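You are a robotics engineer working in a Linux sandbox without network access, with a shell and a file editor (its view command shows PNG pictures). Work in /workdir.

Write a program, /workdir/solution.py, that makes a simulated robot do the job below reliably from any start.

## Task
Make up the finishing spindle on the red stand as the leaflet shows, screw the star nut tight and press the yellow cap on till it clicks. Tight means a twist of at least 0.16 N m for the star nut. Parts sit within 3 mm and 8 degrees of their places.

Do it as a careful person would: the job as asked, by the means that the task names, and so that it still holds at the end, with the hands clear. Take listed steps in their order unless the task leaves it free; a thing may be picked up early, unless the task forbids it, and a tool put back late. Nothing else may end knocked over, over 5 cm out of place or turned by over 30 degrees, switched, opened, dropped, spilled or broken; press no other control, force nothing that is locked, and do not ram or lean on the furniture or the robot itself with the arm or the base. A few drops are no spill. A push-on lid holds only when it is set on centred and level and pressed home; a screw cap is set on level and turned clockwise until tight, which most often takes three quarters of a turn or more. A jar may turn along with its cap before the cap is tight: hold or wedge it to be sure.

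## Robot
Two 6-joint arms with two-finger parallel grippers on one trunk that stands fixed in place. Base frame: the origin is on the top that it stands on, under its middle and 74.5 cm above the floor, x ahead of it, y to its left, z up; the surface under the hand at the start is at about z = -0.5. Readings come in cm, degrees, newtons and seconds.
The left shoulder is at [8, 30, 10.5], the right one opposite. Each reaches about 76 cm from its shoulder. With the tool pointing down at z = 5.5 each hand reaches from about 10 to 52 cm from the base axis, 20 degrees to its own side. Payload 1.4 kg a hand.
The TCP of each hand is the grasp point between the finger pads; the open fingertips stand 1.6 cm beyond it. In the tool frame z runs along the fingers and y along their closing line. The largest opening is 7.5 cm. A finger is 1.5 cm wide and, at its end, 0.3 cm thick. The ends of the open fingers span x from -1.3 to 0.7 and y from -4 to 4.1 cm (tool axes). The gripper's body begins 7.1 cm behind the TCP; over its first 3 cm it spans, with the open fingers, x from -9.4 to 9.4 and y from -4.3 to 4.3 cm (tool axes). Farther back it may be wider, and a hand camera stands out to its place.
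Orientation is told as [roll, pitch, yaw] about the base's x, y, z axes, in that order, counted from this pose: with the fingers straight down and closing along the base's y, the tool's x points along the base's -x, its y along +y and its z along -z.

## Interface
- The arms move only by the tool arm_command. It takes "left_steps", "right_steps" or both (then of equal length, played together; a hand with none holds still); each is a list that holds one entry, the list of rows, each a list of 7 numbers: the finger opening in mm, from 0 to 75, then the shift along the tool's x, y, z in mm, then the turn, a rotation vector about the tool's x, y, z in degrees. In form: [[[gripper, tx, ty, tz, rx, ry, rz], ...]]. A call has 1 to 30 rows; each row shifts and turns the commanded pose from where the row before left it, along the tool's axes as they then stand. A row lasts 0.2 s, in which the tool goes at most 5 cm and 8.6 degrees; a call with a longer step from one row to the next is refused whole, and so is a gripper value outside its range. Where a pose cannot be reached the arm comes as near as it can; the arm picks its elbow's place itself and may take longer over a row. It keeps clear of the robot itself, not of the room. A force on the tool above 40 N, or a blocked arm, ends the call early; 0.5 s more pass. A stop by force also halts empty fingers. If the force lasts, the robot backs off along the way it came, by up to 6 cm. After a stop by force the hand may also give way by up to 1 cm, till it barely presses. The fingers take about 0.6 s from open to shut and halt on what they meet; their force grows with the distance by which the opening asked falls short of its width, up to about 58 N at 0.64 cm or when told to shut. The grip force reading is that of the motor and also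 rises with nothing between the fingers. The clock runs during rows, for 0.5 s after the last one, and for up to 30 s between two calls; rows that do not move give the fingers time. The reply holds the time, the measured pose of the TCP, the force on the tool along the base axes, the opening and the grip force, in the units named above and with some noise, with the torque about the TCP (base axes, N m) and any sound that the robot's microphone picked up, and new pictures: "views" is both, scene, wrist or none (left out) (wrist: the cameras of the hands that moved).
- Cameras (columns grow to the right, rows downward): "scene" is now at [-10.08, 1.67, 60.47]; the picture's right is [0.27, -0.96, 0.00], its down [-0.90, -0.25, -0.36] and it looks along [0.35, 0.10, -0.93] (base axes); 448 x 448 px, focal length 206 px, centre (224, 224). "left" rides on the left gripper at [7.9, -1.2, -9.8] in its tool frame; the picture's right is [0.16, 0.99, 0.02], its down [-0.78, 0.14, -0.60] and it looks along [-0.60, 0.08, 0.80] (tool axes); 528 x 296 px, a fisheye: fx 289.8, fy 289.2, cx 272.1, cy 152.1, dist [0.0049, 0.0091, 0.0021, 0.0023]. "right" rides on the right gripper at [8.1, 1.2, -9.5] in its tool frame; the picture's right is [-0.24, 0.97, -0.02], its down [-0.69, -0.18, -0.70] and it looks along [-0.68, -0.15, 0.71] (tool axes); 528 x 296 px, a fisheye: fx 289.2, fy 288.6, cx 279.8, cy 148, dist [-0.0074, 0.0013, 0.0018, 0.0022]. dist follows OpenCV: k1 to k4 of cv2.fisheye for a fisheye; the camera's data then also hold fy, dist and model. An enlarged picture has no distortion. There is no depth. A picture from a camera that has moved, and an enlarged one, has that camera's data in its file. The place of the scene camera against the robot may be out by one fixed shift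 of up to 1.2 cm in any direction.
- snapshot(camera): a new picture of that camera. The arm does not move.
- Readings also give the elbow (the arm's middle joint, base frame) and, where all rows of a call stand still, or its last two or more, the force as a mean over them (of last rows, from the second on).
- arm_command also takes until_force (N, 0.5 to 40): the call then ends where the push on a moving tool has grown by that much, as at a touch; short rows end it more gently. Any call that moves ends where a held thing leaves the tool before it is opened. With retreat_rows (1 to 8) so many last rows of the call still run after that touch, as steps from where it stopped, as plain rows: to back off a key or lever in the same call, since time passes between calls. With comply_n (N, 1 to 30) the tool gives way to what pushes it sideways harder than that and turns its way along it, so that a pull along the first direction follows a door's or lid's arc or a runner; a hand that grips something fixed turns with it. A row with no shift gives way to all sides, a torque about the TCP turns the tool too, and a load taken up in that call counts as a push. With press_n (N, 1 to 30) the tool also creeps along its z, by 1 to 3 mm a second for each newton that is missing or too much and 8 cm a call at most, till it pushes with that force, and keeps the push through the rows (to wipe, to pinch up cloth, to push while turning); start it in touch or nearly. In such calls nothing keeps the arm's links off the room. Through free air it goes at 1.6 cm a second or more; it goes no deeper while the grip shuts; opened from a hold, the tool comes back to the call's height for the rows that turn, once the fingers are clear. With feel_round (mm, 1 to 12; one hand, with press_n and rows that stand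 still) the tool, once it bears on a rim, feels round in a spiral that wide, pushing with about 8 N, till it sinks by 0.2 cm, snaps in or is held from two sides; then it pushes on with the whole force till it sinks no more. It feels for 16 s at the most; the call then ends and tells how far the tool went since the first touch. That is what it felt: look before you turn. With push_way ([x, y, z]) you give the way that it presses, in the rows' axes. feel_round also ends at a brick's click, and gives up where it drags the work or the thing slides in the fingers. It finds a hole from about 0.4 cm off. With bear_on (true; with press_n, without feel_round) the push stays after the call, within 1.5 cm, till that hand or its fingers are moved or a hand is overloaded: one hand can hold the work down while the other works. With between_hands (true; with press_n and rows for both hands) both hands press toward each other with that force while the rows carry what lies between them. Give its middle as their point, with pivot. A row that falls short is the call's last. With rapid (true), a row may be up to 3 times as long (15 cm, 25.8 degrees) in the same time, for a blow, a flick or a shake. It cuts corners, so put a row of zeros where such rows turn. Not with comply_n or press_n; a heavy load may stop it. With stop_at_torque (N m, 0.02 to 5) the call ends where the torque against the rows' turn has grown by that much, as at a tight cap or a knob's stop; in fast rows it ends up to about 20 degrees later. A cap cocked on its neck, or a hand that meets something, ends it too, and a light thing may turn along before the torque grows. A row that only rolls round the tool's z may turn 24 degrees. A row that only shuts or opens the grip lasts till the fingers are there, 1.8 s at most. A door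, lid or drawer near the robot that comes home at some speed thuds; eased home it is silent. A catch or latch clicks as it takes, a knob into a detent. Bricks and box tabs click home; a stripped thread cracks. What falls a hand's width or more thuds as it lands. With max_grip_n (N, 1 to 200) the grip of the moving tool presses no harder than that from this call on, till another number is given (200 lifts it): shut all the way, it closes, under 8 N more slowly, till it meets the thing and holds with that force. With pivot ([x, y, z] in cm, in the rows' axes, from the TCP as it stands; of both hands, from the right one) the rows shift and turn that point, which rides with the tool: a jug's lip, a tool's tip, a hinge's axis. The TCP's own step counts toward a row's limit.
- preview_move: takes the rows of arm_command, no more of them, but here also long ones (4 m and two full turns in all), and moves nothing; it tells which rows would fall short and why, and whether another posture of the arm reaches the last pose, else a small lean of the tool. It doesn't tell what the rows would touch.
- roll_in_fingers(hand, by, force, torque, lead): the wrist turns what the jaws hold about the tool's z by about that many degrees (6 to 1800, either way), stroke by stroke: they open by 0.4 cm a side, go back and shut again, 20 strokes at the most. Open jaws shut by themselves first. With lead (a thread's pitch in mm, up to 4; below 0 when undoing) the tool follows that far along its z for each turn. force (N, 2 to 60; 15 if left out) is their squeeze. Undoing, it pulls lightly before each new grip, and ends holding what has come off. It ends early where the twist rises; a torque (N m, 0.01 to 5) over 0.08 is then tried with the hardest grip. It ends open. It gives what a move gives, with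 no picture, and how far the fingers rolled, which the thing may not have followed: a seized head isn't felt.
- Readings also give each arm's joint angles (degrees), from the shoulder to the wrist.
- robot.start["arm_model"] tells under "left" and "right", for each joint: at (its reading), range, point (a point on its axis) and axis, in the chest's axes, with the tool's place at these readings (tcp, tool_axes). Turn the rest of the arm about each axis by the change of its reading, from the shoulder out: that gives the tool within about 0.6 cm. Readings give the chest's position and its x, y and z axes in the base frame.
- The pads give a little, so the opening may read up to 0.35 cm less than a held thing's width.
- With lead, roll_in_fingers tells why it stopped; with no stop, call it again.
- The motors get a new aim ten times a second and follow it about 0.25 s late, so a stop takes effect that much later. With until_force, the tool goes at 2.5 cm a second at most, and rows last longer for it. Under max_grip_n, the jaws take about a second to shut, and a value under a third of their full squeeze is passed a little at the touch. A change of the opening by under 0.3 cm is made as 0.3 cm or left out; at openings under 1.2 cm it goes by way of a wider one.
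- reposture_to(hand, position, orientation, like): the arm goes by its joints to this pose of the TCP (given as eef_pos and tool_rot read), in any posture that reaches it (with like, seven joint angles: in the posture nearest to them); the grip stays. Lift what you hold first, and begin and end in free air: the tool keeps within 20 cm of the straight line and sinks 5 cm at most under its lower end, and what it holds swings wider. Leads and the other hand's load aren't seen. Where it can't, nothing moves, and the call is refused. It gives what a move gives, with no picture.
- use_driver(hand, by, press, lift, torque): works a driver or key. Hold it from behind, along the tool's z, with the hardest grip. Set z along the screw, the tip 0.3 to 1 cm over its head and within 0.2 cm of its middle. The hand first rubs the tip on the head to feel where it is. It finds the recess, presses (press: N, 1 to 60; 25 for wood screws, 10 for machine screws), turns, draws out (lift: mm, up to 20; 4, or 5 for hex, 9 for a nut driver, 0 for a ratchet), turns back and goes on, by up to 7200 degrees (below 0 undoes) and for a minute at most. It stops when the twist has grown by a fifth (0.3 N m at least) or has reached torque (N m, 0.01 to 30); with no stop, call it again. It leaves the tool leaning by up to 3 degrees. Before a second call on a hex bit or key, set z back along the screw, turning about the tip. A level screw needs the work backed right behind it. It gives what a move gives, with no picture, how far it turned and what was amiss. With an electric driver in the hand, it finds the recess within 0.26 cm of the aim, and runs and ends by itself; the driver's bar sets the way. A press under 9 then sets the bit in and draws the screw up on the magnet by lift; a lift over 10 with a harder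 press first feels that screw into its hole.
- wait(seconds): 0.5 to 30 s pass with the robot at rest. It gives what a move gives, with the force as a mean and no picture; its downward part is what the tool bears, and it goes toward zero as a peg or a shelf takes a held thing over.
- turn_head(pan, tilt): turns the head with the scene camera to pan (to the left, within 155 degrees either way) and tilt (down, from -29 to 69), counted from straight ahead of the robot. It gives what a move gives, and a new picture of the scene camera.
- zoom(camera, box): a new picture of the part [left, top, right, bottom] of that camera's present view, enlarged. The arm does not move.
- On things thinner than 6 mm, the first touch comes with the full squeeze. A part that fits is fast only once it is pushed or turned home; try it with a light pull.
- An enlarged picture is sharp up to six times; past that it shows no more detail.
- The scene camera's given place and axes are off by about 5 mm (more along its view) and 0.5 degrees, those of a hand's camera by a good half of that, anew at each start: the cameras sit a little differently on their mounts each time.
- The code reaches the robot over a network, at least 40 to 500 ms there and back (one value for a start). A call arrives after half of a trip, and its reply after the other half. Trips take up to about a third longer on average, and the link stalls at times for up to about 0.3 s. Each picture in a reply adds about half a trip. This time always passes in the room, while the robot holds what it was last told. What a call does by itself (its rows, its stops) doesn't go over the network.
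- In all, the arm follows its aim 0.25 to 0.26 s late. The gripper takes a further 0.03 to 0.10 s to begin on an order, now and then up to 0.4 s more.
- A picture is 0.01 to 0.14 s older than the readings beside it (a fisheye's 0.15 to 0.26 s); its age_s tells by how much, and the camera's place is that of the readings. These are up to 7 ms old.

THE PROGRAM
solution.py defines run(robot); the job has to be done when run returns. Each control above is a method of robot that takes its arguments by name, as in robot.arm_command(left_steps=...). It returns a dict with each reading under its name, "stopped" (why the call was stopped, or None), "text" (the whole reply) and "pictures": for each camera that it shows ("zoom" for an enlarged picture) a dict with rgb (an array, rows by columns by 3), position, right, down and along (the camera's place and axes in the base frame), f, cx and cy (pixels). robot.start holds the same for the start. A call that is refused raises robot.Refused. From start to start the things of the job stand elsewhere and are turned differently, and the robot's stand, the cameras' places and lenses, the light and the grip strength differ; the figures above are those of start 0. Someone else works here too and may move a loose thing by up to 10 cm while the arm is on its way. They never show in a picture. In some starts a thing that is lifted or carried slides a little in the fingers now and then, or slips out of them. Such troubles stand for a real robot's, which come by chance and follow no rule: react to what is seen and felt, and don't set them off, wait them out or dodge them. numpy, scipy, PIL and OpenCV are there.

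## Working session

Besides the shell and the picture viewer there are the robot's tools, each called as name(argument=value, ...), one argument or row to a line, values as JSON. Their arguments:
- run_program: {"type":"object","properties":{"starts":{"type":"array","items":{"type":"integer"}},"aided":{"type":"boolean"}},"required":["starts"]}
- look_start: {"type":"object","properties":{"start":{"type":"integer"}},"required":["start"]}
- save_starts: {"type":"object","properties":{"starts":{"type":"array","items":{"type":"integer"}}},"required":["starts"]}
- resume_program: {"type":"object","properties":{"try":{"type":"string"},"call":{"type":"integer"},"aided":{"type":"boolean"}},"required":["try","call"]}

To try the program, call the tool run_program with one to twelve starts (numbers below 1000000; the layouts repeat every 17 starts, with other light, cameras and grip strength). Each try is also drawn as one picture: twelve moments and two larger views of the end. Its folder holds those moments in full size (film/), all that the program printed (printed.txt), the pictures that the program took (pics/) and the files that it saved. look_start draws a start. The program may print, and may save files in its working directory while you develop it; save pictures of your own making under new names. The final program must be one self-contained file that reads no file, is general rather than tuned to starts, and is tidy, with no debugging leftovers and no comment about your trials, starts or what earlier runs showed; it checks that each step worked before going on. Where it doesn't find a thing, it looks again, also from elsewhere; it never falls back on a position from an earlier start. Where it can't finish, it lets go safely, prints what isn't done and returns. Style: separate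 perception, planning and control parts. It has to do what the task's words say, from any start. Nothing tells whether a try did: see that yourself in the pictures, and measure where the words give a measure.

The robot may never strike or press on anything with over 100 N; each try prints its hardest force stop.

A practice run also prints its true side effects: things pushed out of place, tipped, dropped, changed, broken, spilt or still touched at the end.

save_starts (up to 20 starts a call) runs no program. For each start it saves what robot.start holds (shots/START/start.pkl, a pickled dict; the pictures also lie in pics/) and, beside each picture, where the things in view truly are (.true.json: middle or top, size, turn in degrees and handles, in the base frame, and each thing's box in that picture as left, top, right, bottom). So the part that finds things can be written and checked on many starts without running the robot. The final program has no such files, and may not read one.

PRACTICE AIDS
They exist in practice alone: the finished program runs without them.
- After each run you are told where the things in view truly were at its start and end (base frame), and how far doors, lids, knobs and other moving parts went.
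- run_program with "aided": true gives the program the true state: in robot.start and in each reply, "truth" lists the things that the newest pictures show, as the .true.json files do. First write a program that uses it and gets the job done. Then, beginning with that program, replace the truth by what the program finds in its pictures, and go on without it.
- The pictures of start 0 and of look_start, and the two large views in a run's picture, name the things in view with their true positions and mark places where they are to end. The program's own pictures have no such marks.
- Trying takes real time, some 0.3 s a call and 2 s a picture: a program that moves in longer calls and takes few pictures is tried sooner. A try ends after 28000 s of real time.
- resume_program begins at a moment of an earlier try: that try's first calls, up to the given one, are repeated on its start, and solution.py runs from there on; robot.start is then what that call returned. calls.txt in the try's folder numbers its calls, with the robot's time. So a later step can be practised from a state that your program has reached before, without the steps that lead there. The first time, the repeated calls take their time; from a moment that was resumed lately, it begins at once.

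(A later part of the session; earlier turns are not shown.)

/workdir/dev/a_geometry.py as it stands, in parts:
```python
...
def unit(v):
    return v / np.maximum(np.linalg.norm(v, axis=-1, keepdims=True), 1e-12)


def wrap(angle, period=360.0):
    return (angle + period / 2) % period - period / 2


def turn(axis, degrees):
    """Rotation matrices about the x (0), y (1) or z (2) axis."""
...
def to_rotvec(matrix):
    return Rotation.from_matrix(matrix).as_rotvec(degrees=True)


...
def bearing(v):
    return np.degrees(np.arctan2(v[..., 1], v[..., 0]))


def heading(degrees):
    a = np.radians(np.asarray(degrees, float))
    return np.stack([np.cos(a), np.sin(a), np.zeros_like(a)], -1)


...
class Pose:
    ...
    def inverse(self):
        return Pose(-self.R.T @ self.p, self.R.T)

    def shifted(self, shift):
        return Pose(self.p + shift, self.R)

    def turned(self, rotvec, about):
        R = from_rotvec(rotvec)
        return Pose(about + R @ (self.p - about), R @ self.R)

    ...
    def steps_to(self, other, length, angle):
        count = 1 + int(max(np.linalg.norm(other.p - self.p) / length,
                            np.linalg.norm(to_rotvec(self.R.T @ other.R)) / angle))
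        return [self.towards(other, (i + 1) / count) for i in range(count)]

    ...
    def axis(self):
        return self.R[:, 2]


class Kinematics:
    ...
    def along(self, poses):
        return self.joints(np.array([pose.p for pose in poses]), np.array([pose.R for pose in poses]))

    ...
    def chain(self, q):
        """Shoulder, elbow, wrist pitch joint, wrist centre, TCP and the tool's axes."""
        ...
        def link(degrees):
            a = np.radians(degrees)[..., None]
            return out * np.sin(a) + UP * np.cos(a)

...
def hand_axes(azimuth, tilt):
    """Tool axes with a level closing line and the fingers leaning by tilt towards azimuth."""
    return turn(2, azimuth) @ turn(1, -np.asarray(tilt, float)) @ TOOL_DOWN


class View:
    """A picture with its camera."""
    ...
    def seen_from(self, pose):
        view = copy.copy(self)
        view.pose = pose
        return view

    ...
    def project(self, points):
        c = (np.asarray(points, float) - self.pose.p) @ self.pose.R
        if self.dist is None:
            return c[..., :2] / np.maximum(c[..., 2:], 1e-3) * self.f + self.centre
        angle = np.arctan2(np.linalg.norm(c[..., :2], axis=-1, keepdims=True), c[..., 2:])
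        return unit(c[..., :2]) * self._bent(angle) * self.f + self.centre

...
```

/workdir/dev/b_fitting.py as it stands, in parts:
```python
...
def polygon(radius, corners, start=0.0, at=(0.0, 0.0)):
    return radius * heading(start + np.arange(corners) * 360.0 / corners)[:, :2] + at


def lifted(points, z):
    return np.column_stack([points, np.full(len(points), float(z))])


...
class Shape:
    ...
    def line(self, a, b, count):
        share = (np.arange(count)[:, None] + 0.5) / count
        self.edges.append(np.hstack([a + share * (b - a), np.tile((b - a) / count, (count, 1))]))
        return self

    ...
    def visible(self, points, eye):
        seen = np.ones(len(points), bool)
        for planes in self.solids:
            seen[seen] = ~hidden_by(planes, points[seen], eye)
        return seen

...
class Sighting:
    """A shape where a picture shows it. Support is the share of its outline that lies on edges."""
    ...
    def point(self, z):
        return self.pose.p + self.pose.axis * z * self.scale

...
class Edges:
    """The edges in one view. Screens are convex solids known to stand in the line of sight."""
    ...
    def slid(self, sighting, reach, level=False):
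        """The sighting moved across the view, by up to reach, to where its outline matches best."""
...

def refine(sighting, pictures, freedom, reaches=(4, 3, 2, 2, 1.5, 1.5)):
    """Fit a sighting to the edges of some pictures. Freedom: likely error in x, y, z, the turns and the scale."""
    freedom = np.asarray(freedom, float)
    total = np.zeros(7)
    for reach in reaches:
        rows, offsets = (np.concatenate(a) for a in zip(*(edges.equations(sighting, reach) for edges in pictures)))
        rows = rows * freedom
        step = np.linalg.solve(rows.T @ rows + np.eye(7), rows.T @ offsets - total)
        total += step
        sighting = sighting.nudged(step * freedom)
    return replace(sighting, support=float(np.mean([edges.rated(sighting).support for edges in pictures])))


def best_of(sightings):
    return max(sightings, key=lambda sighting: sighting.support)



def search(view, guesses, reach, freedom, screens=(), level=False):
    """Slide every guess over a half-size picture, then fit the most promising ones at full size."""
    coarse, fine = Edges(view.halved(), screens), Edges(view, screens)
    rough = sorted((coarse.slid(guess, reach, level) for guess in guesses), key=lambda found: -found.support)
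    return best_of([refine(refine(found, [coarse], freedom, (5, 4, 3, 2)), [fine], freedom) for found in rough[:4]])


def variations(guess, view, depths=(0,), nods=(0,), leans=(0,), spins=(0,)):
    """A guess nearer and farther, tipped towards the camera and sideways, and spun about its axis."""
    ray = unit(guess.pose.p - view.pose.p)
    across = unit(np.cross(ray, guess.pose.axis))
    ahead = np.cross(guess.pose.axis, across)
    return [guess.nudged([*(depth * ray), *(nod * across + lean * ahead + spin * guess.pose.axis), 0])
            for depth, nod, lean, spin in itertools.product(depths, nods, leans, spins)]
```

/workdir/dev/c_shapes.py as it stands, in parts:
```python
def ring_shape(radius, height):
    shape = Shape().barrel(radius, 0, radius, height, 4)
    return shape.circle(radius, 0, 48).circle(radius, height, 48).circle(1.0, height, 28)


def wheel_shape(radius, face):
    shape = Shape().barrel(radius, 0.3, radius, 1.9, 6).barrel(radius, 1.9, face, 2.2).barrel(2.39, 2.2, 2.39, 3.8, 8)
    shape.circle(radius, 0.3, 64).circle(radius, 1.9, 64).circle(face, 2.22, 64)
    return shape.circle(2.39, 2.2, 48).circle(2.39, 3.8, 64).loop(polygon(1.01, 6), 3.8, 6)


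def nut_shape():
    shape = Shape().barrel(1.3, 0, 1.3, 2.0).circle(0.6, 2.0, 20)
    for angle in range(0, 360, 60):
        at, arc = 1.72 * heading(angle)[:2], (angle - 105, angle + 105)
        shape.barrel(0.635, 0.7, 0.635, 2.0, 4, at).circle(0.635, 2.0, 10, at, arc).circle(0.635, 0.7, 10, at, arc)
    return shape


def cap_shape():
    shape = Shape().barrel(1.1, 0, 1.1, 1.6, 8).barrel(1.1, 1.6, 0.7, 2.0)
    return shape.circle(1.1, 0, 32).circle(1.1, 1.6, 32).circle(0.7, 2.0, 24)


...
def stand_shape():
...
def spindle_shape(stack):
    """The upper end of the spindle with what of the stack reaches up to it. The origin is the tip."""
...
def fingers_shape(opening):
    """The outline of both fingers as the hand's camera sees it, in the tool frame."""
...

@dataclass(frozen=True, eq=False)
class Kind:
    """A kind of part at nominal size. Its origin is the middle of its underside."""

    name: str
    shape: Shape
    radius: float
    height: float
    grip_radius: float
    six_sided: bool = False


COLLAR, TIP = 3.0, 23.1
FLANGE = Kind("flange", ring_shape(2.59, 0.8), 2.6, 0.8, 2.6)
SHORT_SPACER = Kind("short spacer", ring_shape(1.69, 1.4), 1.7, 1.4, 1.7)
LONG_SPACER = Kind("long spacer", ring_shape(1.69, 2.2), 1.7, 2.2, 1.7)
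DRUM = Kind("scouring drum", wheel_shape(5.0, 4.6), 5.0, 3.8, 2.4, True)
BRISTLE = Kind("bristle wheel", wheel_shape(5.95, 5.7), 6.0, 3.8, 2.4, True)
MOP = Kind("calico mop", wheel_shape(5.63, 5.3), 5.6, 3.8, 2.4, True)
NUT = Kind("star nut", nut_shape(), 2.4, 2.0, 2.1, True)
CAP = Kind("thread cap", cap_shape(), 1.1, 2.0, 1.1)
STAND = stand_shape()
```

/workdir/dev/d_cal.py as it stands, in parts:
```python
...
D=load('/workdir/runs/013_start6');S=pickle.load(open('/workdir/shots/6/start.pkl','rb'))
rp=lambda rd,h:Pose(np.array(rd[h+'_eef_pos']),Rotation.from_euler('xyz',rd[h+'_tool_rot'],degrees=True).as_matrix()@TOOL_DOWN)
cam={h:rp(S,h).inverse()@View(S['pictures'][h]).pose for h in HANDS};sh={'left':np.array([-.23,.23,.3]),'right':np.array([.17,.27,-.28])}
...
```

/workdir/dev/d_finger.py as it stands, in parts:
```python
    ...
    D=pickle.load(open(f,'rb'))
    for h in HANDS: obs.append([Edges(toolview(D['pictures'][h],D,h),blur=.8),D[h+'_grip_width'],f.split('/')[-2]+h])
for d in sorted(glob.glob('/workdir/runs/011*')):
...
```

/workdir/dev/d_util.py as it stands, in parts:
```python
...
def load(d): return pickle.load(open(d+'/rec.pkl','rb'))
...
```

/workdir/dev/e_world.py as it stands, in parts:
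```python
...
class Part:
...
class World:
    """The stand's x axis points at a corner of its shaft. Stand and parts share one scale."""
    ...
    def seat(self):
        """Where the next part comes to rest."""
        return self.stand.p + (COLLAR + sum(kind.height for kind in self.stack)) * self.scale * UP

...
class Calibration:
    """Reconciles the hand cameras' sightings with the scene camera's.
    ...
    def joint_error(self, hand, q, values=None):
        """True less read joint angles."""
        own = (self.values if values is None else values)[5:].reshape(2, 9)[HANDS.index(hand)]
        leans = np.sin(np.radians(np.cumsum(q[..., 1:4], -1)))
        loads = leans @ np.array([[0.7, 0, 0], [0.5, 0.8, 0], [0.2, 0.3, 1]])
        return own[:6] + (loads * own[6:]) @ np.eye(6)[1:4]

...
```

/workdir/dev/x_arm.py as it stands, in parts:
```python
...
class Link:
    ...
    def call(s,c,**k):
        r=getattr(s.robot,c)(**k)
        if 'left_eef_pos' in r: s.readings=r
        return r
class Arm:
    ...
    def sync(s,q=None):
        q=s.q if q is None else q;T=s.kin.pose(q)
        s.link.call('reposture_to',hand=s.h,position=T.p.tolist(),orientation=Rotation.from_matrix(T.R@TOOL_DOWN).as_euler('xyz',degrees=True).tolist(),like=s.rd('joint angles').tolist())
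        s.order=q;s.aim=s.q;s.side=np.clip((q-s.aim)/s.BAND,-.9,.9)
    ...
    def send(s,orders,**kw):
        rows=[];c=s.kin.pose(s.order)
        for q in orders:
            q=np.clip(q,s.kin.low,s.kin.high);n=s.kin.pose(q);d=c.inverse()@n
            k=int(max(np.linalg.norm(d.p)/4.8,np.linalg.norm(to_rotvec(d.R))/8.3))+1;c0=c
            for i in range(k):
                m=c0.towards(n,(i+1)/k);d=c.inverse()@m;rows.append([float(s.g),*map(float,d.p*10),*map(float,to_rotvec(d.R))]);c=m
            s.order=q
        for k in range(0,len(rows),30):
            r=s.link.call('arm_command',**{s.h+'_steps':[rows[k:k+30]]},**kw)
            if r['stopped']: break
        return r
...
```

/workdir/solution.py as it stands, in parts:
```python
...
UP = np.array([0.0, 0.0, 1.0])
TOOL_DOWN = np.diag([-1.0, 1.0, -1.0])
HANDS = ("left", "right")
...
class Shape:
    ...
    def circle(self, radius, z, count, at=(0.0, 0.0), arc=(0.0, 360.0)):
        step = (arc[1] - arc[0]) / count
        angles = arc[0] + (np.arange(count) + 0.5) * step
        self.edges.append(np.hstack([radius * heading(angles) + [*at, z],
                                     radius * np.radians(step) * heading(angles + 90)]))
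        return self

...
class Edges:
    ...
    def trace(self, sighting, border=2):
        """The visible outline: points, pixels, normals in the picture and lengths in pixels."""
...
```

```bash
cd /workdir/dev && cat > g_planning.py <<'E'


# ======================================================================================
# Planning
# ======================================================================================

OPEN = 7.5
FINGERTIP = np.array([0.55, 0.0, 1.58])
HOVER = 2.0
THREADED = -6.0


@dataclass
class Grasp:
    """The tool's pose in a frame at the part's underside: z along the bore, x the way the fingers lean.

    Twist is the bearing, in that frame, of a corner of the part's hexagon.
    """

    kind: Kind
    scale: float
    tool: Pose
    twist: float = 0.0

    @classmethod
    def leaning(cls, kind, scale, tilt, twist=0.0):
        R = hand_axes(0, tilt)
        return cls(kind, scale, Pose(np.array(kind.fingertip) * scale - R @ FINGERTIP, R), twist)

    @classmethod
    def seen(cls, kind, sighting, tool):
        z = sighting.pose.axis
        x = unit(np.cross(tool.R[:, 1], z))
        frame = Pose(sighting.pose.p, np.column_stack([x, np.cross(z, x), z])).inverse()
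        return cls(kind, sighting.scale, frame @ tool, (frame @ sighting.pose).yaw)

    @property
    def tilt(self):
        return float(np.degrees(np.arctan2(self.tool.axis[0], -self.tool.axis[2])))

    @property
    def width(self):
        return 2 * self.kind.grip_radius * self.scale

    @property
    def opening(self):
        return min(self.width + 1.8, OPEN)

    def at(self, place, azimuth, pivot=0.0):
        """The tool's pose with the part upright at a place, the hand leant over by pivot about the pads."""
        pads = (self.kind.fingertip[2] + self.kind.height) / 2 * self.scale * UP
        return Pose(place, turn(2, azimuth)) @ self.tool.turned([0, -pivot, 0], pads)

    def part(self, tool):
        return Sighting(self.kind.shape, tool @ self.tool.inverse() @ Pose(np.zeros(3), turn(2, self.twist)), self.scale)

    def balls(self):
        radius, height = self.kind.radius * self.scale, self.kind.height * self.scale
        size = min(1.1, height / 2)
        rim = self.tool.inverse()(lifted(polygon(radius - size, 14), size))
        return np.column_stack([rim, np.full(len(rim), size)])


def hand_balls(opening, fingertips=True):
    """Balls (x, y, z, radius) that stand for the hand, in the tool frame."""
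    half = opening / 2
    side = [(x, half + y, z, r) for x, y, z, r in [(0, 0.7, -2.5, 0.7), (-2.5, 0.5, -1.2, 0.5), (-0.5, 1.1, -4.7, 1.1),
                                                   (-4.5, 1.1, -3.8, 1.1), (-8, 1.1, -5.5, 1.1)]]
    side += [(0, half + 0.2, 0.9, 0.7)] * fingertips + [(-4.4, 6.3 - half, -6.5, 0.8)]
    side += [(x, y, -7.1, 1.3) for x in (-8.3, -6.4, -4.5, -2.6, -0.7) for y in (0.8, 3.1)]
    middle = [(-8.2, 0, -9.4, 1.5), (-4.4, 0, -11, 2.9), (-4.4, 0, -14, 2.9), (1, 0, -11.8, 0.8), (3, 0, -11.6, 1.0),
              (5.5, 0, -11.3, 1.2), (8.8, 1.3, -10.8, 1.9), (8.8, -1.3, -10.8, 1.9)]
    return np.array(side + [(x, -y, z, r) for x, y, z, r in side] + middle)


def arm_balls(hand, q, in_hand):
    """Centres and radii of the balls of one arm at many joint angles: first its links, then what is in_hand."""
    shoulder, elbow, knuckle, wrist, tcp, R = ARMS[hand].chain(q)
    links = [shoulder + share * (elbow - shoulder) for share in (0, 0.2, 0.4, 0.6, 0.8)]
    links += [elbow + share * (knuckle - elbow) for share in (0, 0.25, 0.5, 0.75, 1)] + [wrist]
    radii = [5.0, 4.0, 3.8, 3.8, 4.0, 5.5, 7.0, 6.0, 4.5, 4.5, 4.0]
    centres = np.concatenate([np.stack(links, -2), tcp[..., None, :] + in_hand[:, :3] @ R.swapaxes(-1, -2)], -2)
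    return centres, np.concatenate([radii, in_hand[:, 3]])


def rod_distance(points, a, b):
    share = np.clip(((points - a) * (b - a)).sum(-1) / ((b - a) ** 2).sum(-1), 0, 1)
    return np.linalg.norm(points - a - share[..., None] * (b - a), axis=-1)


def box_distance(points, low, high):
    beyond = np.maximum(np.asarray(low) - points, points - high)
    return np.linalg.norm(np.maximum(beyond, 0), axis=-1) + np.minimum(beyond.max(-1), 0)


def post_distance(points, top, radius):
    out, over = np.linalg.norm(points[..., :2] - top[:2], axis=-1) - radius, points[..., 2] - top[2]
    return np.hypot(np.maximum(out, 0), np.maximum(over, 0)) + np.minimum(np.maximum(out, over), 0)


class Planner:
    """Plans for one arm, among the known things and beside the other arm at its joint angles."""

    MAST = np.array([[0.0, 0.0, 0.0], [-16.0, 0.0, 61.0]])

    def __init__(self, world, hand, other_joints=None, target=None):
        self.world, self.hand, self.kin, self.target = world, hand, ARMS[hand], target
        self.other = None
        if other_joints is not None:
            self.other = ARMS[HANDS[hand == "left"]].chain(other_joints)

    def room(self, q, in_hand):
        """The clearance of the arm at each of many joint angles."""
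        world, scale = self.world, self.world.scale
        centres, radii = arm_balls(self.hand, q, in_hand)
        own = rod_distance(centres[..., 11:, :], centres[..., :1, :], centres[..., 5:6, :]) - 4.5 - radii[11:]
        centres, radii = centres[..., 3:, :], radii[3:]
        gaps = [centres[..., 2] - world.table, rod_distance(centres, *self.MAST) - 4.5,
                post_distance(centres, world.tip, 0.5), post_distance(centres, world.tip - 3.5 * UP, 1.0),
                box_distance(world.stand.inverse()(centres), [-7.5, -7.5, 0], [7.5, 7.5, 1.9]),
                post_distance(centres, world.seat, max([4.0] + [kind.radius for kind in world.stack]))]
        for kin in ARMS.values():
            gaps += [post_distance(centres, kin.base + 12 * UP, 5.0),
                     box_distance(centres - kin.base, [-4, -10.3, 0], [4, 10.3, 4])]
        for part in world.loose:
            if part is not self.target:
                gaps.append(post_distance(centres, part.pose.p + part.kind.height * scale * UP, part.kind.radius + 0.3))
        if world.leaflet:
            size = world.leaflet.scale * LEAFLET_SIZE
            gaps.append(box_distance(world.leaflet.pose.inverse()(centres), [-size[0] / 2, 0, -1], size * [0.5, 1, 1]) - 1)
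        if self.other:
            shoulder, elbow, _, wrist, tcp, R = self.other
            gaps += [rod_distance(centres, a, b) - radius for a, b, radius in
                     [(shoulder, elbow, 6), (elbow, wrist, 8), (wrist, tcp, 9), (wrist, tcp + R @ [9, 0, -11], 4)]]
        return np.nan_to_num(np.minimum((np.min(gaps, 0) - radii).min(-1), own.min(-1)), nan=-9.0)

    def strain(self, poses, in_hand):
        """How awkward each tool pose is: zero if roomy and well within reach, infinite if impossible."""
        q = self.kin.along(poses)
        room, margin = self.room(q, in_hand), self.kin.margin(q)
        cost = 2 * np.maximum(2.5 - room, 0) ** 2 + (np.maximum(18 - margin, 0) / 4) ** 2
        return np.where((room > 0.4) & (margin > 3), cost + (q[:, 4] / 30) ** 2 + (q[:, 5] / 70) ** 2, np.inf)

    def azimuths(self, place, step=10):
        return bearing(place - self.kin.base) + np.arange(-120, 121, step)

    def station(self, swing, radius=26.0, height=31.0, tilt=46.0):
        return Pose(self.kin.base + radius * heading(swing) + height * UP, hand_axes(swing, tilt))

    def route(self, start, goal, in_hand):
        """Joint angles to pass through on the way from start to goal, or None."""
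        ends = [self.kin.pose(start), self.kin.pose(goal)]
        vias = [end.shifted(shift) for end in ends for shift in (5 * UP, 12 * UP, -6 * end.axis)]
        vias += [self.station(swing, *where) for swing in (start[0], goal[0])
                 for where in [(), (16, 30, 42), (38, 32, 52), (26, 14, 20), (38, 14, 25)]]
        nodes = self.kin.along(vias)
        nodes = np.vstack([start, goal, nodes[self.kin.margin(nodes) > 5]])
        limits = np.minimum(self.room(nodes, in_hand) - 0.3, 0.7)
        limits[2:] = 0.7
        costs = np.zeros((len(nodes),) * 2)
        for i, j in itertools.combinations(range(len(nodes)), 2):
            length = np.linalg.norm((nodes[j] - nodes[i]) * [1, 1, 1, 0.5, 0.5, 0.3]) + 5
            room = self.room(np.linspace(nodes[i], nodes[j], int(length / 2) + 1), in_hand)
            if room.min() > min(limits[i], limits[j]):
                costs[i, j] = length + 4 * (np.maximum(3 - room, 0) ** 2).sum()
            if (i, j) == (0, 1) and room.min() > min(2.5, room[0] - 0.1, room[-1] - 0.1) and costs[i, j] < length + 60:
                return [goal]
        before = shortest_path(costs, directed=False, indices=1, return_predecessors=True)[1]
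        way, node = [], 0
        while before[node] >= 0:
            node = before[node]
            way.append(nodes[node])
        return way or None

    def lowering(self, grasp, azimuth):
        """How to take a part down the shaft: (cost, pivot, height above its seat at which it is let go).

        The hand's plate stops at the spindle's tip, so for a low seat the hand first leans over about its pads.
        """
        world, balls = self.world, hand_balls(grasp.opening, fingertips=False)
        gaps = np.arange(0.5, 8.1, 0.75)
        threaded = max(world.tip[2] + THREADED - world.seat[2], 0.5)
        upper = [grasp.at(world.tip + HOVER * UP, azimuth), grasp.at(world.seat + threaded * UP, azimuth)]
        entry, best = self.strain(upper, balls).max(), (np.inf, 0.0, 0.0)
        for pivot in [0.0] + [tilt - grasp.tilt for tilt in (50, 56, 62, 66) if grasp.tilt < tilt and threaded > 3]:
            if entry < np.inf:
                poses = [grasp.at(world.seat + gap * UP, azimuth, pivot) for gap in [*gaps[gaps < threaded], threaded]]
                costs = np.maximum.accumulate(self.strain(poses, balls)[::-1])[::-1][:len(gaps)]
                costs = entry + costs / 2 + pivot / 15 + 0.5 * gaps[:len(costs)] ** 2
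                best = min(best, (costs.min(), pivot, min(gaps[costs.argmin()], threaded)))
        return best

    def mounting_costs(self, grasp, azimuths):
        if grasp.kind in (NUT, CAP):
            balls = hand_balls(grasp.opening, fingertips=False)
            places = (self.world.tip + HOVER * UP, self.world.seat + UP)
            return np.max([self.strain([grasp.at(place, a) for a in azimuths], balls) for place in places], 0)
        return np.array([self.lowering(grasp, azimuth)[0] for azimuth in azimuths])

    def mounting(self, grasp):
        """The cost and the hand's azimuth for putting a held part on the spindle."""
        azimuths = self.azimuths(self.world.tip, 15)[3:-3]
        if grasp.kind in WHEELS:
            middle = azimuths.mean()
            azimuths = middle + wrap(self.world.stand.yaw - grasp.twist - middle, 60) + np.array([-60, 0, 60])
        costs = self.mounting_costs(grasp, azimuths)
        return costs.min(), azimuths[costs.argmin()]

    def table_costs(self, grasp, place, azimuths):
        balls = hand_balls(grasp.opening, fingertips=False)
        return np.max([self.strain([grasp.at(place + z * UP, a) for a in azimuths], balls) for z in (0, 3, 7)], 0)

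    def picks(self, part, onward):
        """Ways to take a part off the table, best first: (cost, grasp, azimuth). Onward prices what follows."""
        options = []
        for tilt in range(10, 58, 4):
            azimuths = self.azimuths(part.pose.p)
            if part.kind is NUT:
                azimuths = azimuths[::6] + wrap(part.pose.yaw - azimuths[0], 60)
            grasp = Grasp.leaning(part.kind, self.world.scale, tilt)
            costs = self.table_costs(grasp, part.pose.p, azimuths) + ((tilt - part.kind.tilt) / 8) ** 2
            for i in [i for i in costs.argsort()[:5] if costs[i] < np.inf]:
                grasp = replace(grasp, twist=wrap(part.pose.yaw - azimuths[i], 60))
                if part.kind in WHEELS or costs[i] == costs.min():
                    later = onward(grasp)[0]
                options.append((costs[i] + later, grasp, azimuths[i]))
        return sorted((option for option in options if option[0] < np.inf), key=lambda option: option[0])

    def viewpoint(self, poses, lens, points, in_hand, grasp=None):
        """Of some tool poses, the one from which the hand's camera sees the points best, or None."""
        costs = self.strain(poses, in_hand) + np.arange(len(poses)) / len(poses)
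        for i, pose in enumerate(poses):
            view = lens.seen_from(pose @ lens.pose)
            pixels = view.project(points)
            border = np.minimum(pixels, view.size - pixels).min(1)
            costs[i] += (np.maximum(30 - border, 0) ** 2).mean() / 30
            if grasp:
                held = grasp.part(pose).pose.inverse()
                costs[i] += 60 * np.mean(~grasp.kind.shape.visible(held(points), held(view.pose.p)))
        return poses[costs.argmin()] if costs.min() < np.inf else None
E
python - <<'E'
s=open('/workdir/dev/c_shapes.py').read()
a=s.index('@dataclass(frozen')
s=s[:a]+'''@dataclass(frozen=True, eq=False)
class Kind:
    """A kind of part at nominal size, with its origin in the middle of its underside.

    It is gripped across grip_radius, with the fingers' lowest corner at fingertip, best with them leaning by tilt.
    """

    name: str
    shape: Shape
    radius: float
    height: float
    grip_radius: float
    fingertip: tuple
    tilt: float


COLLAR, TIP = 3.0, 23.1
FLANGE = Kind("flange", ring_shape(2.59, 0.8), 2.6, 0.8, 2.6, (-0.15, 0, 0.05), 36)
SHORT_SPACER = Kind("short spacer", ring_shape(1.69, 1.4), 1.7, 1.4, 1.7, (-0.2, 0, 0.1), 36)
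LONG_SPACER = Kind("long spacer", ring_shape(1.69, 2.2), 1.7, 2.2, 1.7, (-0.2, 0, 0.5), 36)
DRUM = Kind("scouring drum", wheel_shape(5.0, 4.6), 5.0, 3.8, 2.4, (-0.2, 0, 2.35), 36)
BRISTLE = Kind("bristle wheel", wheel_shape(5.95, 5.7), 6.0, 3.8, 2.4, (-0.2, 0, 2.35), 36)
MOP = Kind("calico mop", wheel_shape(5.63, 5.3), 5.6, 3.8, 2.4, (-0.2, 0, 2.35), 36)
NUT = Kind("star nut", nut_shape(), 2.4, 2.0, 2.12, (0.0, 0, 0.2), 32)
CAP = Kind("thread cap", cap_shape(), 1.1, 2.0, 1.1, (-0.2, 0, 0.35), 26)
WHEELS, SPACERS = (DRUM, BRISTLE, MOP), (SHORT_SPACER, LONG_SPACER)
STAND = stand_shape()
LEAFLET_SIZE = np.array([1.0, 0.714, 0.0])
'''
open('/workdir/dev/c_shapes.py','w').write(s)
E
cat > h_control.py <<'E'


# ======================================================================================
# Control
# ======================================================================================


class Trouble(Exception):
    """A step did not work."""


class Link:
    """The robot, with its newest readings and what it has heard."""

    def __init__(self, robot):
        self.robot, self.readings, self.sounds = robot, robot.start, []

    def call(self, control, **arguments):
        try:
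            reply = getattr(self.robot, control)(**arguments)
        except self.robot.Refused as refusal:
            raise Trouble(f"{control} was refused: {refusal}") from refusal
        if "left_eef_pos" in reply:
            self.readings = reply
            self.sounds += [line for line in reply["text"].splitlines() if line.startswith("heard")]
        return reply

    def zoom(self, camera, view, pixel, half):
        half = int(np.clip(half, 37, view.size.min() / 2 - 1))
        u, v = np.clip(pixel, half, view.size - 1 - half).astype(int).tolist()
        return View(self.call("zoom", camera=camera, box=[u - half, v - half, u + half, v + half])["pictures"]["zoom"])


class Arm:
    """One arm. Friction makes each joint stop short of its order, so orders lead by the lag last seen that way."""

    FRICTION = np.array([0.5, 1.0, 1.1, 1.3, 0.9, 0.7])
    BACKLASH = np.array([0.16, 0.04, 0.03, 0.1, 0.18, 0.1])
    STIFFNESS = np.radians([80, 80, 80, 10, 10, 10])
    NOTICED = np.array([0.06, 0.06, 0.06, 0.15, 0.15, 0.4])

    def __init__(self, link, hand, calibration):
        self.link, self.hand, self.kin, self.calibration = link, hand, ARMS[hand], calibration
        self.goal = self.order = self.motors()
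        self.side = np.zeros(6)
        self.lags = np.array([-self.FRICTION, self.FRICTION])
        self.opening, self.grasp = OPEN, None
        view = View(link.robot.start["pictures"][hand])
        self.mount = self.kin.pose(self.order).inverse() @ view.pose
        fingers = sight_fingers(view.seen_from(self.mount), self.reading("grip_width"))
        self.lens = view.seen_from(self.mount.shifted(-fingers.pose.p))

    def reading(self, name):
        return self.link.readings[f"{self.hand}_{name}"]

    def motors(self):
        R = Rotation.from_euler("xyz", self.reading("tool_rot"), degrees=True).as_matrix() @ TOOL_DOWN
        return self.kin.joints(np.array(self.reading("eef_pos")), R)

    def true(self, q):
        return q + self.calibration.joint_error(self.hand, q)

    def slack(self):
        return self.BACKLASH * self.side

    @property
    def joints(self):
        return self.true(self.motors() - self.slack())

    @property
    def pose(self):
        return self.kin.pose(self.joints)

    @property
    def aim(self):
        return self.kin.pose(self.true(self.goal))

    @property
    def miss(self):
        return self.pose.p - self.aim.p

    def balls(self):
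        balls = hand_balls(self.reading("grip_width"))
        return np.vstack([balls, self.grasp.balls()]) if self.grasp else balls

    def lead(self):
        return self.slack() + self.lags[0] + (self.lags[1] - self.lags[0]) * (self.side + 1) / 2

    def rows(self, orders, length=4.8, angle=8.3):
        rows, last = [], self.kin.pose(self.order)
        for order in orders:
            for pose in last.steps_to(self.kin.pose(order), length, angle):
                step, last = last.inverse() @ pose, pose
                rows.append([10.0 * float(self.opening), *(10 * step.p).tolist(), *to_rotvec(step.R).tolist()])
        return rows

    def send(self, orders, **options):
        orders = np.clip(orders, self.kin.low, self.kin.high)
        rows, self.order = self.rows(orders), orders[-1]
        for first in range(0, len(rows), 30):
            reply = self.link.call("arm_command", **{f"{self.hand}_steps": [rows[first:first + 30]]}, **options)
            if reply["stopped"]:
                self.rest()
                raise Trouble(f"the {self.hand} arm was stopped: {reply['stopped']}")

    def rest(self):
        """Order the arm to just where it is."""
        self.order = np.clip(self.motors(), self.kin.low, self.kin.high)
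        pose = self.kin.pose(self.order)
        self.link.call("reposture_to", hand=self.hand, position=pose.p.tolist(), like=list(self.reading("joint angles")),
                       orientation=Rotation.from_matrix(pose.R @ TOOL_DOWN).as_euler("xyz", degrees=True).tolist())
        self.goal, self.side = self.motors(), np.zeros(6)

    def can_follow(self, path):
        """Whether the robot's own checks let the arm pass through these true joint angles."""
        rows = self.rows(path - self.calibration.joint_error(self.hand, np.array(path)), 1e3, 1e3)
        return "short" not in self.link.call("preview_move", **{f"{self.hand}_steps": [rows]})["text"]

    def follow(self, path, free=True, extra=0.0):
        """Pass through true joint angles, a row for each. A move that ends in free air renews the lags."""
        if not np.isfinite(path).all():
            raise Trouble(f"a pose is beyond the {self.hand} arm's reach")
        orders = []
        for q in path - self.calibration.joint_error(self.hand, path):
            self.side, self.goal = np.clip(self.side + 12 * (q - self.goal), -1, 1), q
            orders.append(q + self.lead() + extra)
        self.send(orders + orders[-1:] * 2)
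        if free:
            self.renew_lags()

    def renew_lags(self):
        lag = np.clip(self.order - self.motors(), -3.5 * self.FRICTION, 3.5 * self.FRICTION)
        self.lags = np.where([self.side == -1, self.side == 1], lag, self.lags)

    def move(self, target, speed=1.5, **options):
        self.follow(self.kin.along(self.aim.steps_to(target, speed, 3 * speed)), **options)

    def swing(self, way):
        path = [self.true(self.goal)]
        for q in way:
            count = int(np.abs((q - path[-1]) / [4, 3, 4, 5, 5, 6]).max()) + 2
            path += list(np.linspace(path[-1], q, count)[1:])
        self.follow(np.array(path))
        if np.linalg.norm(self.miss) > 3.5:
            raise Trouble(f"the {self.hand} arm did not get where it was sent")

    def settle(self, tolerance=0.07):
        for _ in range(5):
            error = self.goal + self.slack() - self.motors()
            if np.linalg.norm(self.miss) < tolerance and np.abs(error).max() < 0.6:
                return
            self.side = np.where(np.abs(error) > self.NOTICED, np.sign(error), self.side)
            self.send([self.goal + self.lead()] * 2)
            self.renew_lags()

    def grip(self, opening, force=200):
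        self.opening = opening
        self.send([self.order], max_grip_n=force)
        return self.reading("grip_width")

    def look(self, point, size):
        """An enlarged picture, about size across, of the surroundings of a point."""
        view = self.lens.seen_from(self.pose @ self.lens.pose)
        half = view.f[0] * np.arctan2(size / 2, np.linalg.norm(point - view.pose.p))
        return self.link.zoom(self.hand, view, view.project(point), half).seen_from(view.pose)

    def learn(self, sighting, landmark, spread):
        """Calibrate by a sighting just made; it is returned as it lies after that."""
        seen, eye, world = self.pose.inverse() @ sighting.pose, self.lens.pose.p, self.calibration.world
        self.calibration.learn(self.hand, self.motors() - self.slack(), eye, seen, landmark, spread)
        seen = Pose(eye + (seen.p - eye) * world.scale / sighting.scale, seen.R)
        return replace(sighting, pose=self.pose @ seen, scale=world.scale)
E
cat > f_sight.py <<'E'


# ======================================================================================
# Perception: close views from a hand's camera
# ======================================================================================


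def sight_fingers(view, opening):
    guess = Sighting(fingers_shape(opening), Pose(np.zeros(3)), 1.0)
    edges = Edges(view, blur=0.8)
    found = best_of([refine(edges.slid(near, 0.7), [edges], [0.3, 0.3, 0.3, 0, 0, 0, 0])
                     for near in variations(guess, view, depths=(-1, -0.5, 0, 0.5, 1))])
    return found if found.support > 0.45 else guess


def sight_close(view, guess, doubt, spins=(0,), screens=()):
    """A thing that stands upright within about doubt (cm) of the guess."""
    depths = np.linspace(-doubt, doubt, 2 * int(doubt / 0.6) + 1 + 2 * (doubt < 0.6))
    leans = (-4, 0, 4) if doubt > 2 else (0,)
    freedom = [1, 1, 1, 0.5 + doubt, 0.5 + doubt, 4, 0]
    return search(view, variations(guess, view, depths, leans, leans, spins), doubt + 0.5, freedom, screens)


def sight_held(view, guess):
    """A part in the fingers, where it may have slid or swivelled."""
    spins = (-12, 0, 12) if guess.shape is NUT.shape else (0,)
    guesses = variations(guess, view, (-1, -0.5, 0, 0.5, 1), range(-16, 17, 4), spins=spins)
    return search(view, guesses, 1.5, [1, 1, 1, 4, 4, 4, 0])
E
```

```text
(no output)
```

```bash
cd /workdir/dev && cat > i_job.py <<'E'


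# ======================================================================================
# The job
# ======================================================================================


class Fitter:
    """What one arm can do on the bench."""

    def __init__(self, arm, other, world):
        self.arm, self.other, self.world = arm, other, world
        self.knows_spindle = False

    def planner(self, target=None):
        return Planner(self.world, self.arm.hand, self.other.joints, target)

    def travel(self, pose):
        arm = self.arm
        arm.rest()
        way = pose and self.planner().route(arm.joints, arm.kin.joints(pose.p, pose.R), arm.balls())
        if not way:
            raise Trouble(f"the {arm.hand} arm has no free way")
        arm.swing(way)

    def park(self):
        self.travel(self.planner().station(10 * np.sign(self.arm.kin.base[1]), 17, 30, 44))

    def go_and_face(self, poses, points):
        self.travel(self.planner().viewpoint(poses, self.arm.lens, points, self.arm.balls(), self.arm.grasp))

    def spindle_points(self):
        return self.world.tip + np.vstack([lifted(polygon(1.5, 6), z) for z in (0.5, -2, -4.5)])

    def see_spindle(self, doubt):
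        """Where the spindle's tip is for this hand as it now stands."""
        arm, world = self.arm, self.world
        guess = Sighting(spindle_shape(world.stack), Pose(world.tip, world.stand.R), world.scale)
        spins = range(0, 60, 6) if NUT in world.stack else (0,)
        found = sight_close(arm.look(world.tip - 2.5 * UP, 7.5 + 2 * doubt), guess, doubt, spins)
        if found.support < 0.35:
            raise Trouble("the hand's camera does not make out the spindle")
        return arm.learn(found, world.tip, Calibration.ON_SHAFT if len(world.stack) < 6 else Calibration.ON_STACK).pose

    def study_spindle(self):
        """Sight the spindle from several sides, which shows how far the arm's joints are out."""
        world = self.world
        radial = bearing(world.tip - self.arm.kin.base)
        for i, (swerve, tilt, back, aside) in enumerate([(0, 36, 5, 0), (25, 44, 1, 0), (0, 34, 1, 6), (0, 34, 1, -6), (-25, 44, 1, 0)]):
            self.go_and_face([Pose(world.tip + turn(2, radial + swerve * share) @ [-back - more, aside, 3.5 + 2 * (i == 0)],
                                   hand_axes(radial + swerve * share, tilt + lean))
                              for share in (1, 0.5) for more in (0, 4) for lean in (0, -6, 8)], self.spindle_points())
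            self.see_spindle(3.0 if i == 0 else 1.2)
        self.knows_spindle = True

    def see_part(self, part, doubt):
        arm, kind = self.arm, part.kind
        view = arm.look(part.pose.p + kind.height / 2 * UP, 2 * (kind.radius + doubt) + 0.5)
        spins = (-10, 0, 10) if kind.six_sided and doubt > 1 else (0,)
        return sight_close(view, Sighting(kind.shape, part.pose, self.world.scale), doubt, spins)

    def see_held(self):
        """Renew the grasp by where the part now sits in the fingers."""
        arm, kind = self.arm, self.arm.grasp.kind
        if arm.reading("grip_width") < 0.7 * arm.grasp.width:
            raise Trouble(f"the {kind.name} is not in the fingers")
        guess = arm.grasp.part(arm.pose)
        found = sight_held(arm.look(guess.point(kind.height / 2), 2 * kind.radius + 2.5), replace(guess, scale=self.world.scale))
        if found.support < 0.35:
            raise Trouble(f"the {kind.name} does not sit in the fingers as it should")
        arm.grasp = Grasp.seen(kind, found, arm.pose)
        return arm.grasp

    def pick(self, part, grasp, azimuth):
        arm, kind, world = self.arm, part.kind, self.world
        arm.opening = grasp.opening
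        self.go_and_face([grasp.at(part.pose.p + 6.5 * UP - back * heading(azimuth), azimuth, pivot)
                          for pivot in (0, -8, -16) for back in (0, 2.5, 5)],
                         part.pose.p + lifted(polygon(kind.grip_radius + 2, 8), kind.height - 0.8))
        seen = part
        for doubt, height in ((3.0, 2.0), (0.8, 0.7)):
            found = self.see_part(seen, doubt)
            if found.support < 0.4:
                raise Trouble(f"the {kind.name} is not where it was seen")
            found = arm.learn(found, part.pose.p, Calibration.ON_TABLE)
            seen = Part(kind, Pose(found.pose.p, turn(2, found.pose.yaw)))
            if kind is NUT:
                azimuth += wrap(seen.pose.yaw - azimuth, 60)
            arm.move(grasp.at(seen.pose.p + height * UP, azimuth))
        arm.settle(0.12)
        arm.move(grasp.at(seen.pose.p, azimuth), 0.5, free=False)
        arm.grip(0, kind.force)
        arm.grasp = replace(grasp, twist=seen.pose.yaw - azimuth)
        world.loose.remove(part)
        arm.move(grasp.at(seen.pose.p + 3 * UP, azimuth), 1.0)
        self.see_held()

    def hover(self):
        """Bring the held part upright over the spindle's tip; returns the tip and the hand's azimuth."""
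        arm, world = self.arm, self.world
        grasp = arm.grasp
        cost, azimuth = self.planner().mounting(grasp)
        if cost == np.inf:
            raise Trouble(f"the {grasp.kind.name} cannot be put on as it is held")
        if grasp.kind in WHEELS:
            poses = [grasp.at(world.tip + 2.5 * UP + turn(2, azimuth) @ [-back, aside, 0], azimuth, pivot)
                     for back in (1, 4) for pivot in (0, -7) for aside in (7, -7, 8.5, -8.5, 10, -10, 12, -12)]
        else:
            poses = [grasp.at(world.tip + HOVER * UP, azimuth)]
        self.go_and_face(poses, self.spindle_points())
        tip = self.see_spindle(1.0).p
        arm.move(grasp.at(tip + HOVER * UP, azimuth))
        if grasp.kind not in WHEELS:
            tip = self.see_spindle(0.5).p
        grasp = self.see_held()
        if grasp.kind in WHEELS:
            azimuth += wrap(world.stand.yaw - grasp.twist - azimuth, 60)
        arm.move(grasp.at(tip + 0.7 * UP, azimuth), 0.7)
        arm.settle()
        return tip, azimuth

    def lower(self, tip, azimuth, depth, pivot=0.0):
        """Lower the held part until its underside is at depth from the tip; returns by how much it fell short."""
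        self.arm.move(self.arm.grasp.at(tip + depth * UP, azimuth, pivot), 0.7, free=False)
        return self.arm.miss[2]

    def stack(self):
        """Thread the held part onto the shaft and take it down to its seat."""
        arm, world = self.arm, self.world
        tip, azimuth = self.hover()
        grasp, seat = arm.grasp, world.seat[2] - world.tip[2]
        _, pivot, gap = self.planner().lowering(grasp, azimuth)
        self.lower(tip, azimuth, -1.0)
        self.lower(tip, azimuth, max(THREADED, seat + gap))
        if seat + gap < THREADED:
            self.lower(tip, azimuth, THREADED, pivot)
            self.lower(tip, azimuth, seat + gap, pivot)
        arm.grip(grasp.opening)
        arm.grasp = None
        world.stack.append(grasp.kind)
        arm.move(grasp.at(tip + max(THREADED, seat + gap) * UP, azimuth, pivot))
        arm.move(grasp.at(tip + HOVER * UP, azimuth, pivot / 2))
E
python - <<'E'
s=open('/workdir/dev/c_shapes.py').read()
s=s.replace("    tilt: float\n","    tilt: float\n    force: float = 45\n\n    @property\n    def six_sided(self):\n        return self is NUT or self in WHEELS\n").replace("(-0.2, 0, 0.35), 26)","(-0.2, 0, 0.35), 26, 15)")
open('/workdir/dev/c_shapes.py','w').write(s)
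E
cat > z_dev.py <<'E'


# ---- dev hooks
import pickle, time, os, traceback
np.set_printoptions(precision=2,suppress=True,linewidth=200)
DEV={'n':0,'calls':0,'rec':[],'link':None}
def log(*a):
    with open('log.txt','a') as f: print(*[round(x,2) if isinstance(x,float) else x for x in a],file=f)
def hook(owner,name):
    def deco(fn):
        d=globals() if owner is None else None;orig=d[name] if d else getattr(owner,name)
        def w(*a,**k): return fn(orig,*a,**k)
        d.__setitem__(name,w) if d else setattr(owner,name,w)
    return deco
@hook(Link,'call')
def _(o,s,c,**k):
    DEV['link']=s;r=o(s,c,**k);DEV['calls']+=1
    x=[x for x in r['text'].split('\n') if not x.startswith(('left_','right_','clock','chest','head','left joints','right joints'))]
    if x and c not in('zoom','snapshot','turn_head'): log('    <',DEV['calls'],c,*x)
    return r
def show(a,tag):
    log('  %s %s #%d t%.0f'%(a.hand[0],tag,DEV['calls'],a.link.readings['clock']),a.pose.p,'miss',a.miss,'g',a.reading('grip_width'),'lag',a.order-a.motors(),''.join('-0+'[int(x)+1] for x in a.side),*(('F',a.reading('contact_force'),'M',a.reading('moment')) if DEV.get('F') else ()))
for _n in ('move','swing','settle','grip'):
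    @hook(Arm,_n)
    def _(o,s,*a,_n=_n,**k):
        r=o(s,*a,**k);show(s,_n);return r
@hook(None,'search')
def _(o,view,guesses,*a,**k):
    s=o(view,guesses,*a,**k);DEV['n']+=1;g=guesses[len(guesses)//2];im=view.rgb.copy()
    for u,v in Edges(view).trace(s)[1]: cv2.circle(im,(int(u+.5),int(v+.5)),1,(0,255,0),-1)
    cv2.imwrite('s%03d.jpg'%DEV['n'],im[...,::-1])
    log('    sight',DEV['n'],'#%d'%DEV['calls'],'off',s.pose.p-g.pose.p,'lean',np.degrees(s.pose.axis[:2]),'yaw %.1f (%.1f) sup %.2f'%(s.pose.yaw,wrap(s.pose.yaw-g.pose.yaw),s.support))
    DEV['rec'].append(dict(n=DEV['n'],call=DEV['calls'],cam=(view.pose.p,view.pose.R),guess=(g.pose.p,g.pose.R),found=(s.pose.p,s.pose.R),scale=s.scale,sup=s.support,by=[f.name for f in traceback.extract_stack()][-6:]))
    return s
@hook(Calibration,'learn')
def _(o,s,*a): o(s,*a);log('    cal',s.values[:4],'%.3f'%s.values[4],s.values[5:].reshape(2,-1)[HANDS.index(a[0])])
@hook(Fitter,'see_held')
def _(o,s):
    g=o(s);log('    held tilt %.1f twist %.1f'%(g.tilt,wrap(g.twist,60)),'tip',g.tool(FINGERTIP),'roll %.1f'%np.degrees(g.tool.R[2,1]));return g
def tr(name,near=None):
    r=DEV['link'].call('snapshot',camera='scene');ts=[t for t in r.get('truth',[]) if name in t['name']]
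    if not ts:
        for h in HANDS: ts+=[t for t in DEV['link'].call('snapshot',camera=h).get('truth',[]) if name in t['name']]
    t=max(ts,key=lambda t:t['centre'][2]) if ts else None
    log('      T',*([t['centre'],t['yaw'],t['tilt'],t['foot_top_z']] if t else []));return t
def _table():
    t={id(v):k for k,v in globals().items() if isinstance(v,(type,Kind,Shape))};t[id(DEV['link'])]='@link';return t
def dump(obj,name):
    t=_table()
    class P(pickle.Pickler):
        def persistent_id(s,o): return t.get(id(o))
    P(open(name,'wb')).dump(obj)
def undump(name,link):
    class U(pickle.Unpickler):
        def persistent_load(s,k): return link if k=='@link' else globals()[k]
    return U(open(name,'rb')).load()
def checkpoint(obj): dump(obj,'ck%d.pkl'%DEV['calls']);log('CHECKPOINT',DEV['calls']);pickle.dump(DEV['rec'],open('sights.pkl','wb'))
E
cat > x2.py <<'E'
def run(robot):
    link=Link(robot);DEV['link']=link;T=robot.start['truth'];K=[FLANGE,DRUM,SHORT_SPACER,BRISTLE,LONG_SPACER,MOP,FLANGE,NUT,CAP]
    w=World(Pose(np.array([24.58,-11.57,-.8]),turn(2,6)),.99,Sighting(None,Pose(np.array([47.2,-4.6,-.8]),turn(2,-91)@turn(0,60)),38.8))
    w.loose=[Part(k,Pose(np.array(t['centre'][:2]+[-.8]),turn(2,t['yaw']+30*(k in WHEELS)))) for t in T for k in set(K) if k.name in t['name']]
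    if len(w.loose)<9: w.loose.append(Part(BRISTLE,Pose(np.array([43.6,-54.9,-.8]),turn(2,86))))
    cal=Calibration(w,np.array([-10,0,60.5]));A=[Arm(link,h,cal) for h in HANDS];F=[Fitter(A[0],A[1],w),Fitter(A[1],A[0],w)]
    try:
        for f in F:f.park()
        for k in K[:7]:
            log('=====',k.name);checkpoint(F);t0=time.time()
            o=[(c,g,az,p,f) for p in w.loose if p.kind is k for f in F for c,g,az in f.planner(p).picks(p,f.planner(p).mounting)[:1]]
            log([(round(c,1),round(g.tilt),round(az),f.arm.hand) for c,g,az,p,f in o],time.time()-t0)
            c,g,az,p,f=min(o,key=lambda x:x[0]);pl=f.planner(p);log(pl.mounting(g),pl.lowering(g,pl.mounting(g)[1]))
            log(f.arm.can_follow(f.arm.kin.along([g.at(p.pose.p+z*UP,az) for z in (20,5,0)])))
            if not f.knows_spindle:f.study_spindle()
            f.pick(p,g,az);f.stack();f.park();tr(k.name)
    except Exception: log(traceback.format_exc())
    checkpoint(F)
E
cat a_*.py b_*.py c_*.py e_*.py f_*.py g_*.py h_*.py i_*.py z_dev.py x2.py > ../solution.py
```

```text
(no output)
```

run_program(
  starts=[6],
  aided=true,
)

```text
start 6: the program ran to its end; ended at 246 s after 149 calls; force stops 0; side effects: none; picture: runs/015_start6/film.png
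truly, at the start (base frame, cm): spindle flange middle [21.7, -0.1, -0.4], turned 127.0 degrees; scouring drum middle [11.0, 15.1, 1.1], turned -63.0 degrees; short spacer middle [32.7, 30.9, -0.1], turned -92.0 degrees; bristle wheel middle [43.6, -54.9, 1.1], turned 56.0 degrees; long spacer middle [30.1, 12.2, 0.3], turned 30.0 degrees; calico mop middle [48.4, -33.1, 1.1], turned 177.0 degrees; spindle flange middle [37.7, -13.8, -0.4], turned 129.0 degrees; star nut middle [29.7, 21.7, 0.2], turned 102.0 degrees; thread cap middle [42.6, -19.9, 0.2], turned -67.0 degrees; spindle leaflet middle [56.1, -4.6, 11.5], turned -91.0 degrees; sandal footbed middle [21.0, 62.7, 2.0], turned -16.0 degrees; burnishing wax tin middle [68.2, -61.1, 2.0], turned -153.0 degrees; sole cement tin middle [79.3, 48.4, 4.6], turned 80.0 degrees
truly, at the end (base frame, cm): scouring drum middle [24.6, -11.6, 4.9], turned -86.0 degrees; short spacer middle [24.6, -11.6, 7.5], turned -174.0 degrees; bristle wheel middle [51.7, -55.6, 1.1], turned 56.0 degrees; long spacer middle [30.1, 12.2, 0.3], turned 30.0 degrees; calico mop middle [48.4, -33.1, 1.1], turned 177.0 degrees; spindle flange middle [37.7, -13.8, -0.4], turned 129.0 degrees; star nut middle [29.7, 21.7, 0.2], turned 102.0 degrees; thread cap middle [42.6, -19.9, 0.2], turned -67.0 degrees; burnishing wax tin middle [68.2, -61.1, 2.0], turned -153.0 degrees; oddments tray middle [28.0, -91.1, 0.4], turned -85.0 degrees; sandal footbed middle [21.0, 62.7, 2.0], turned -16.0 degrees
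```

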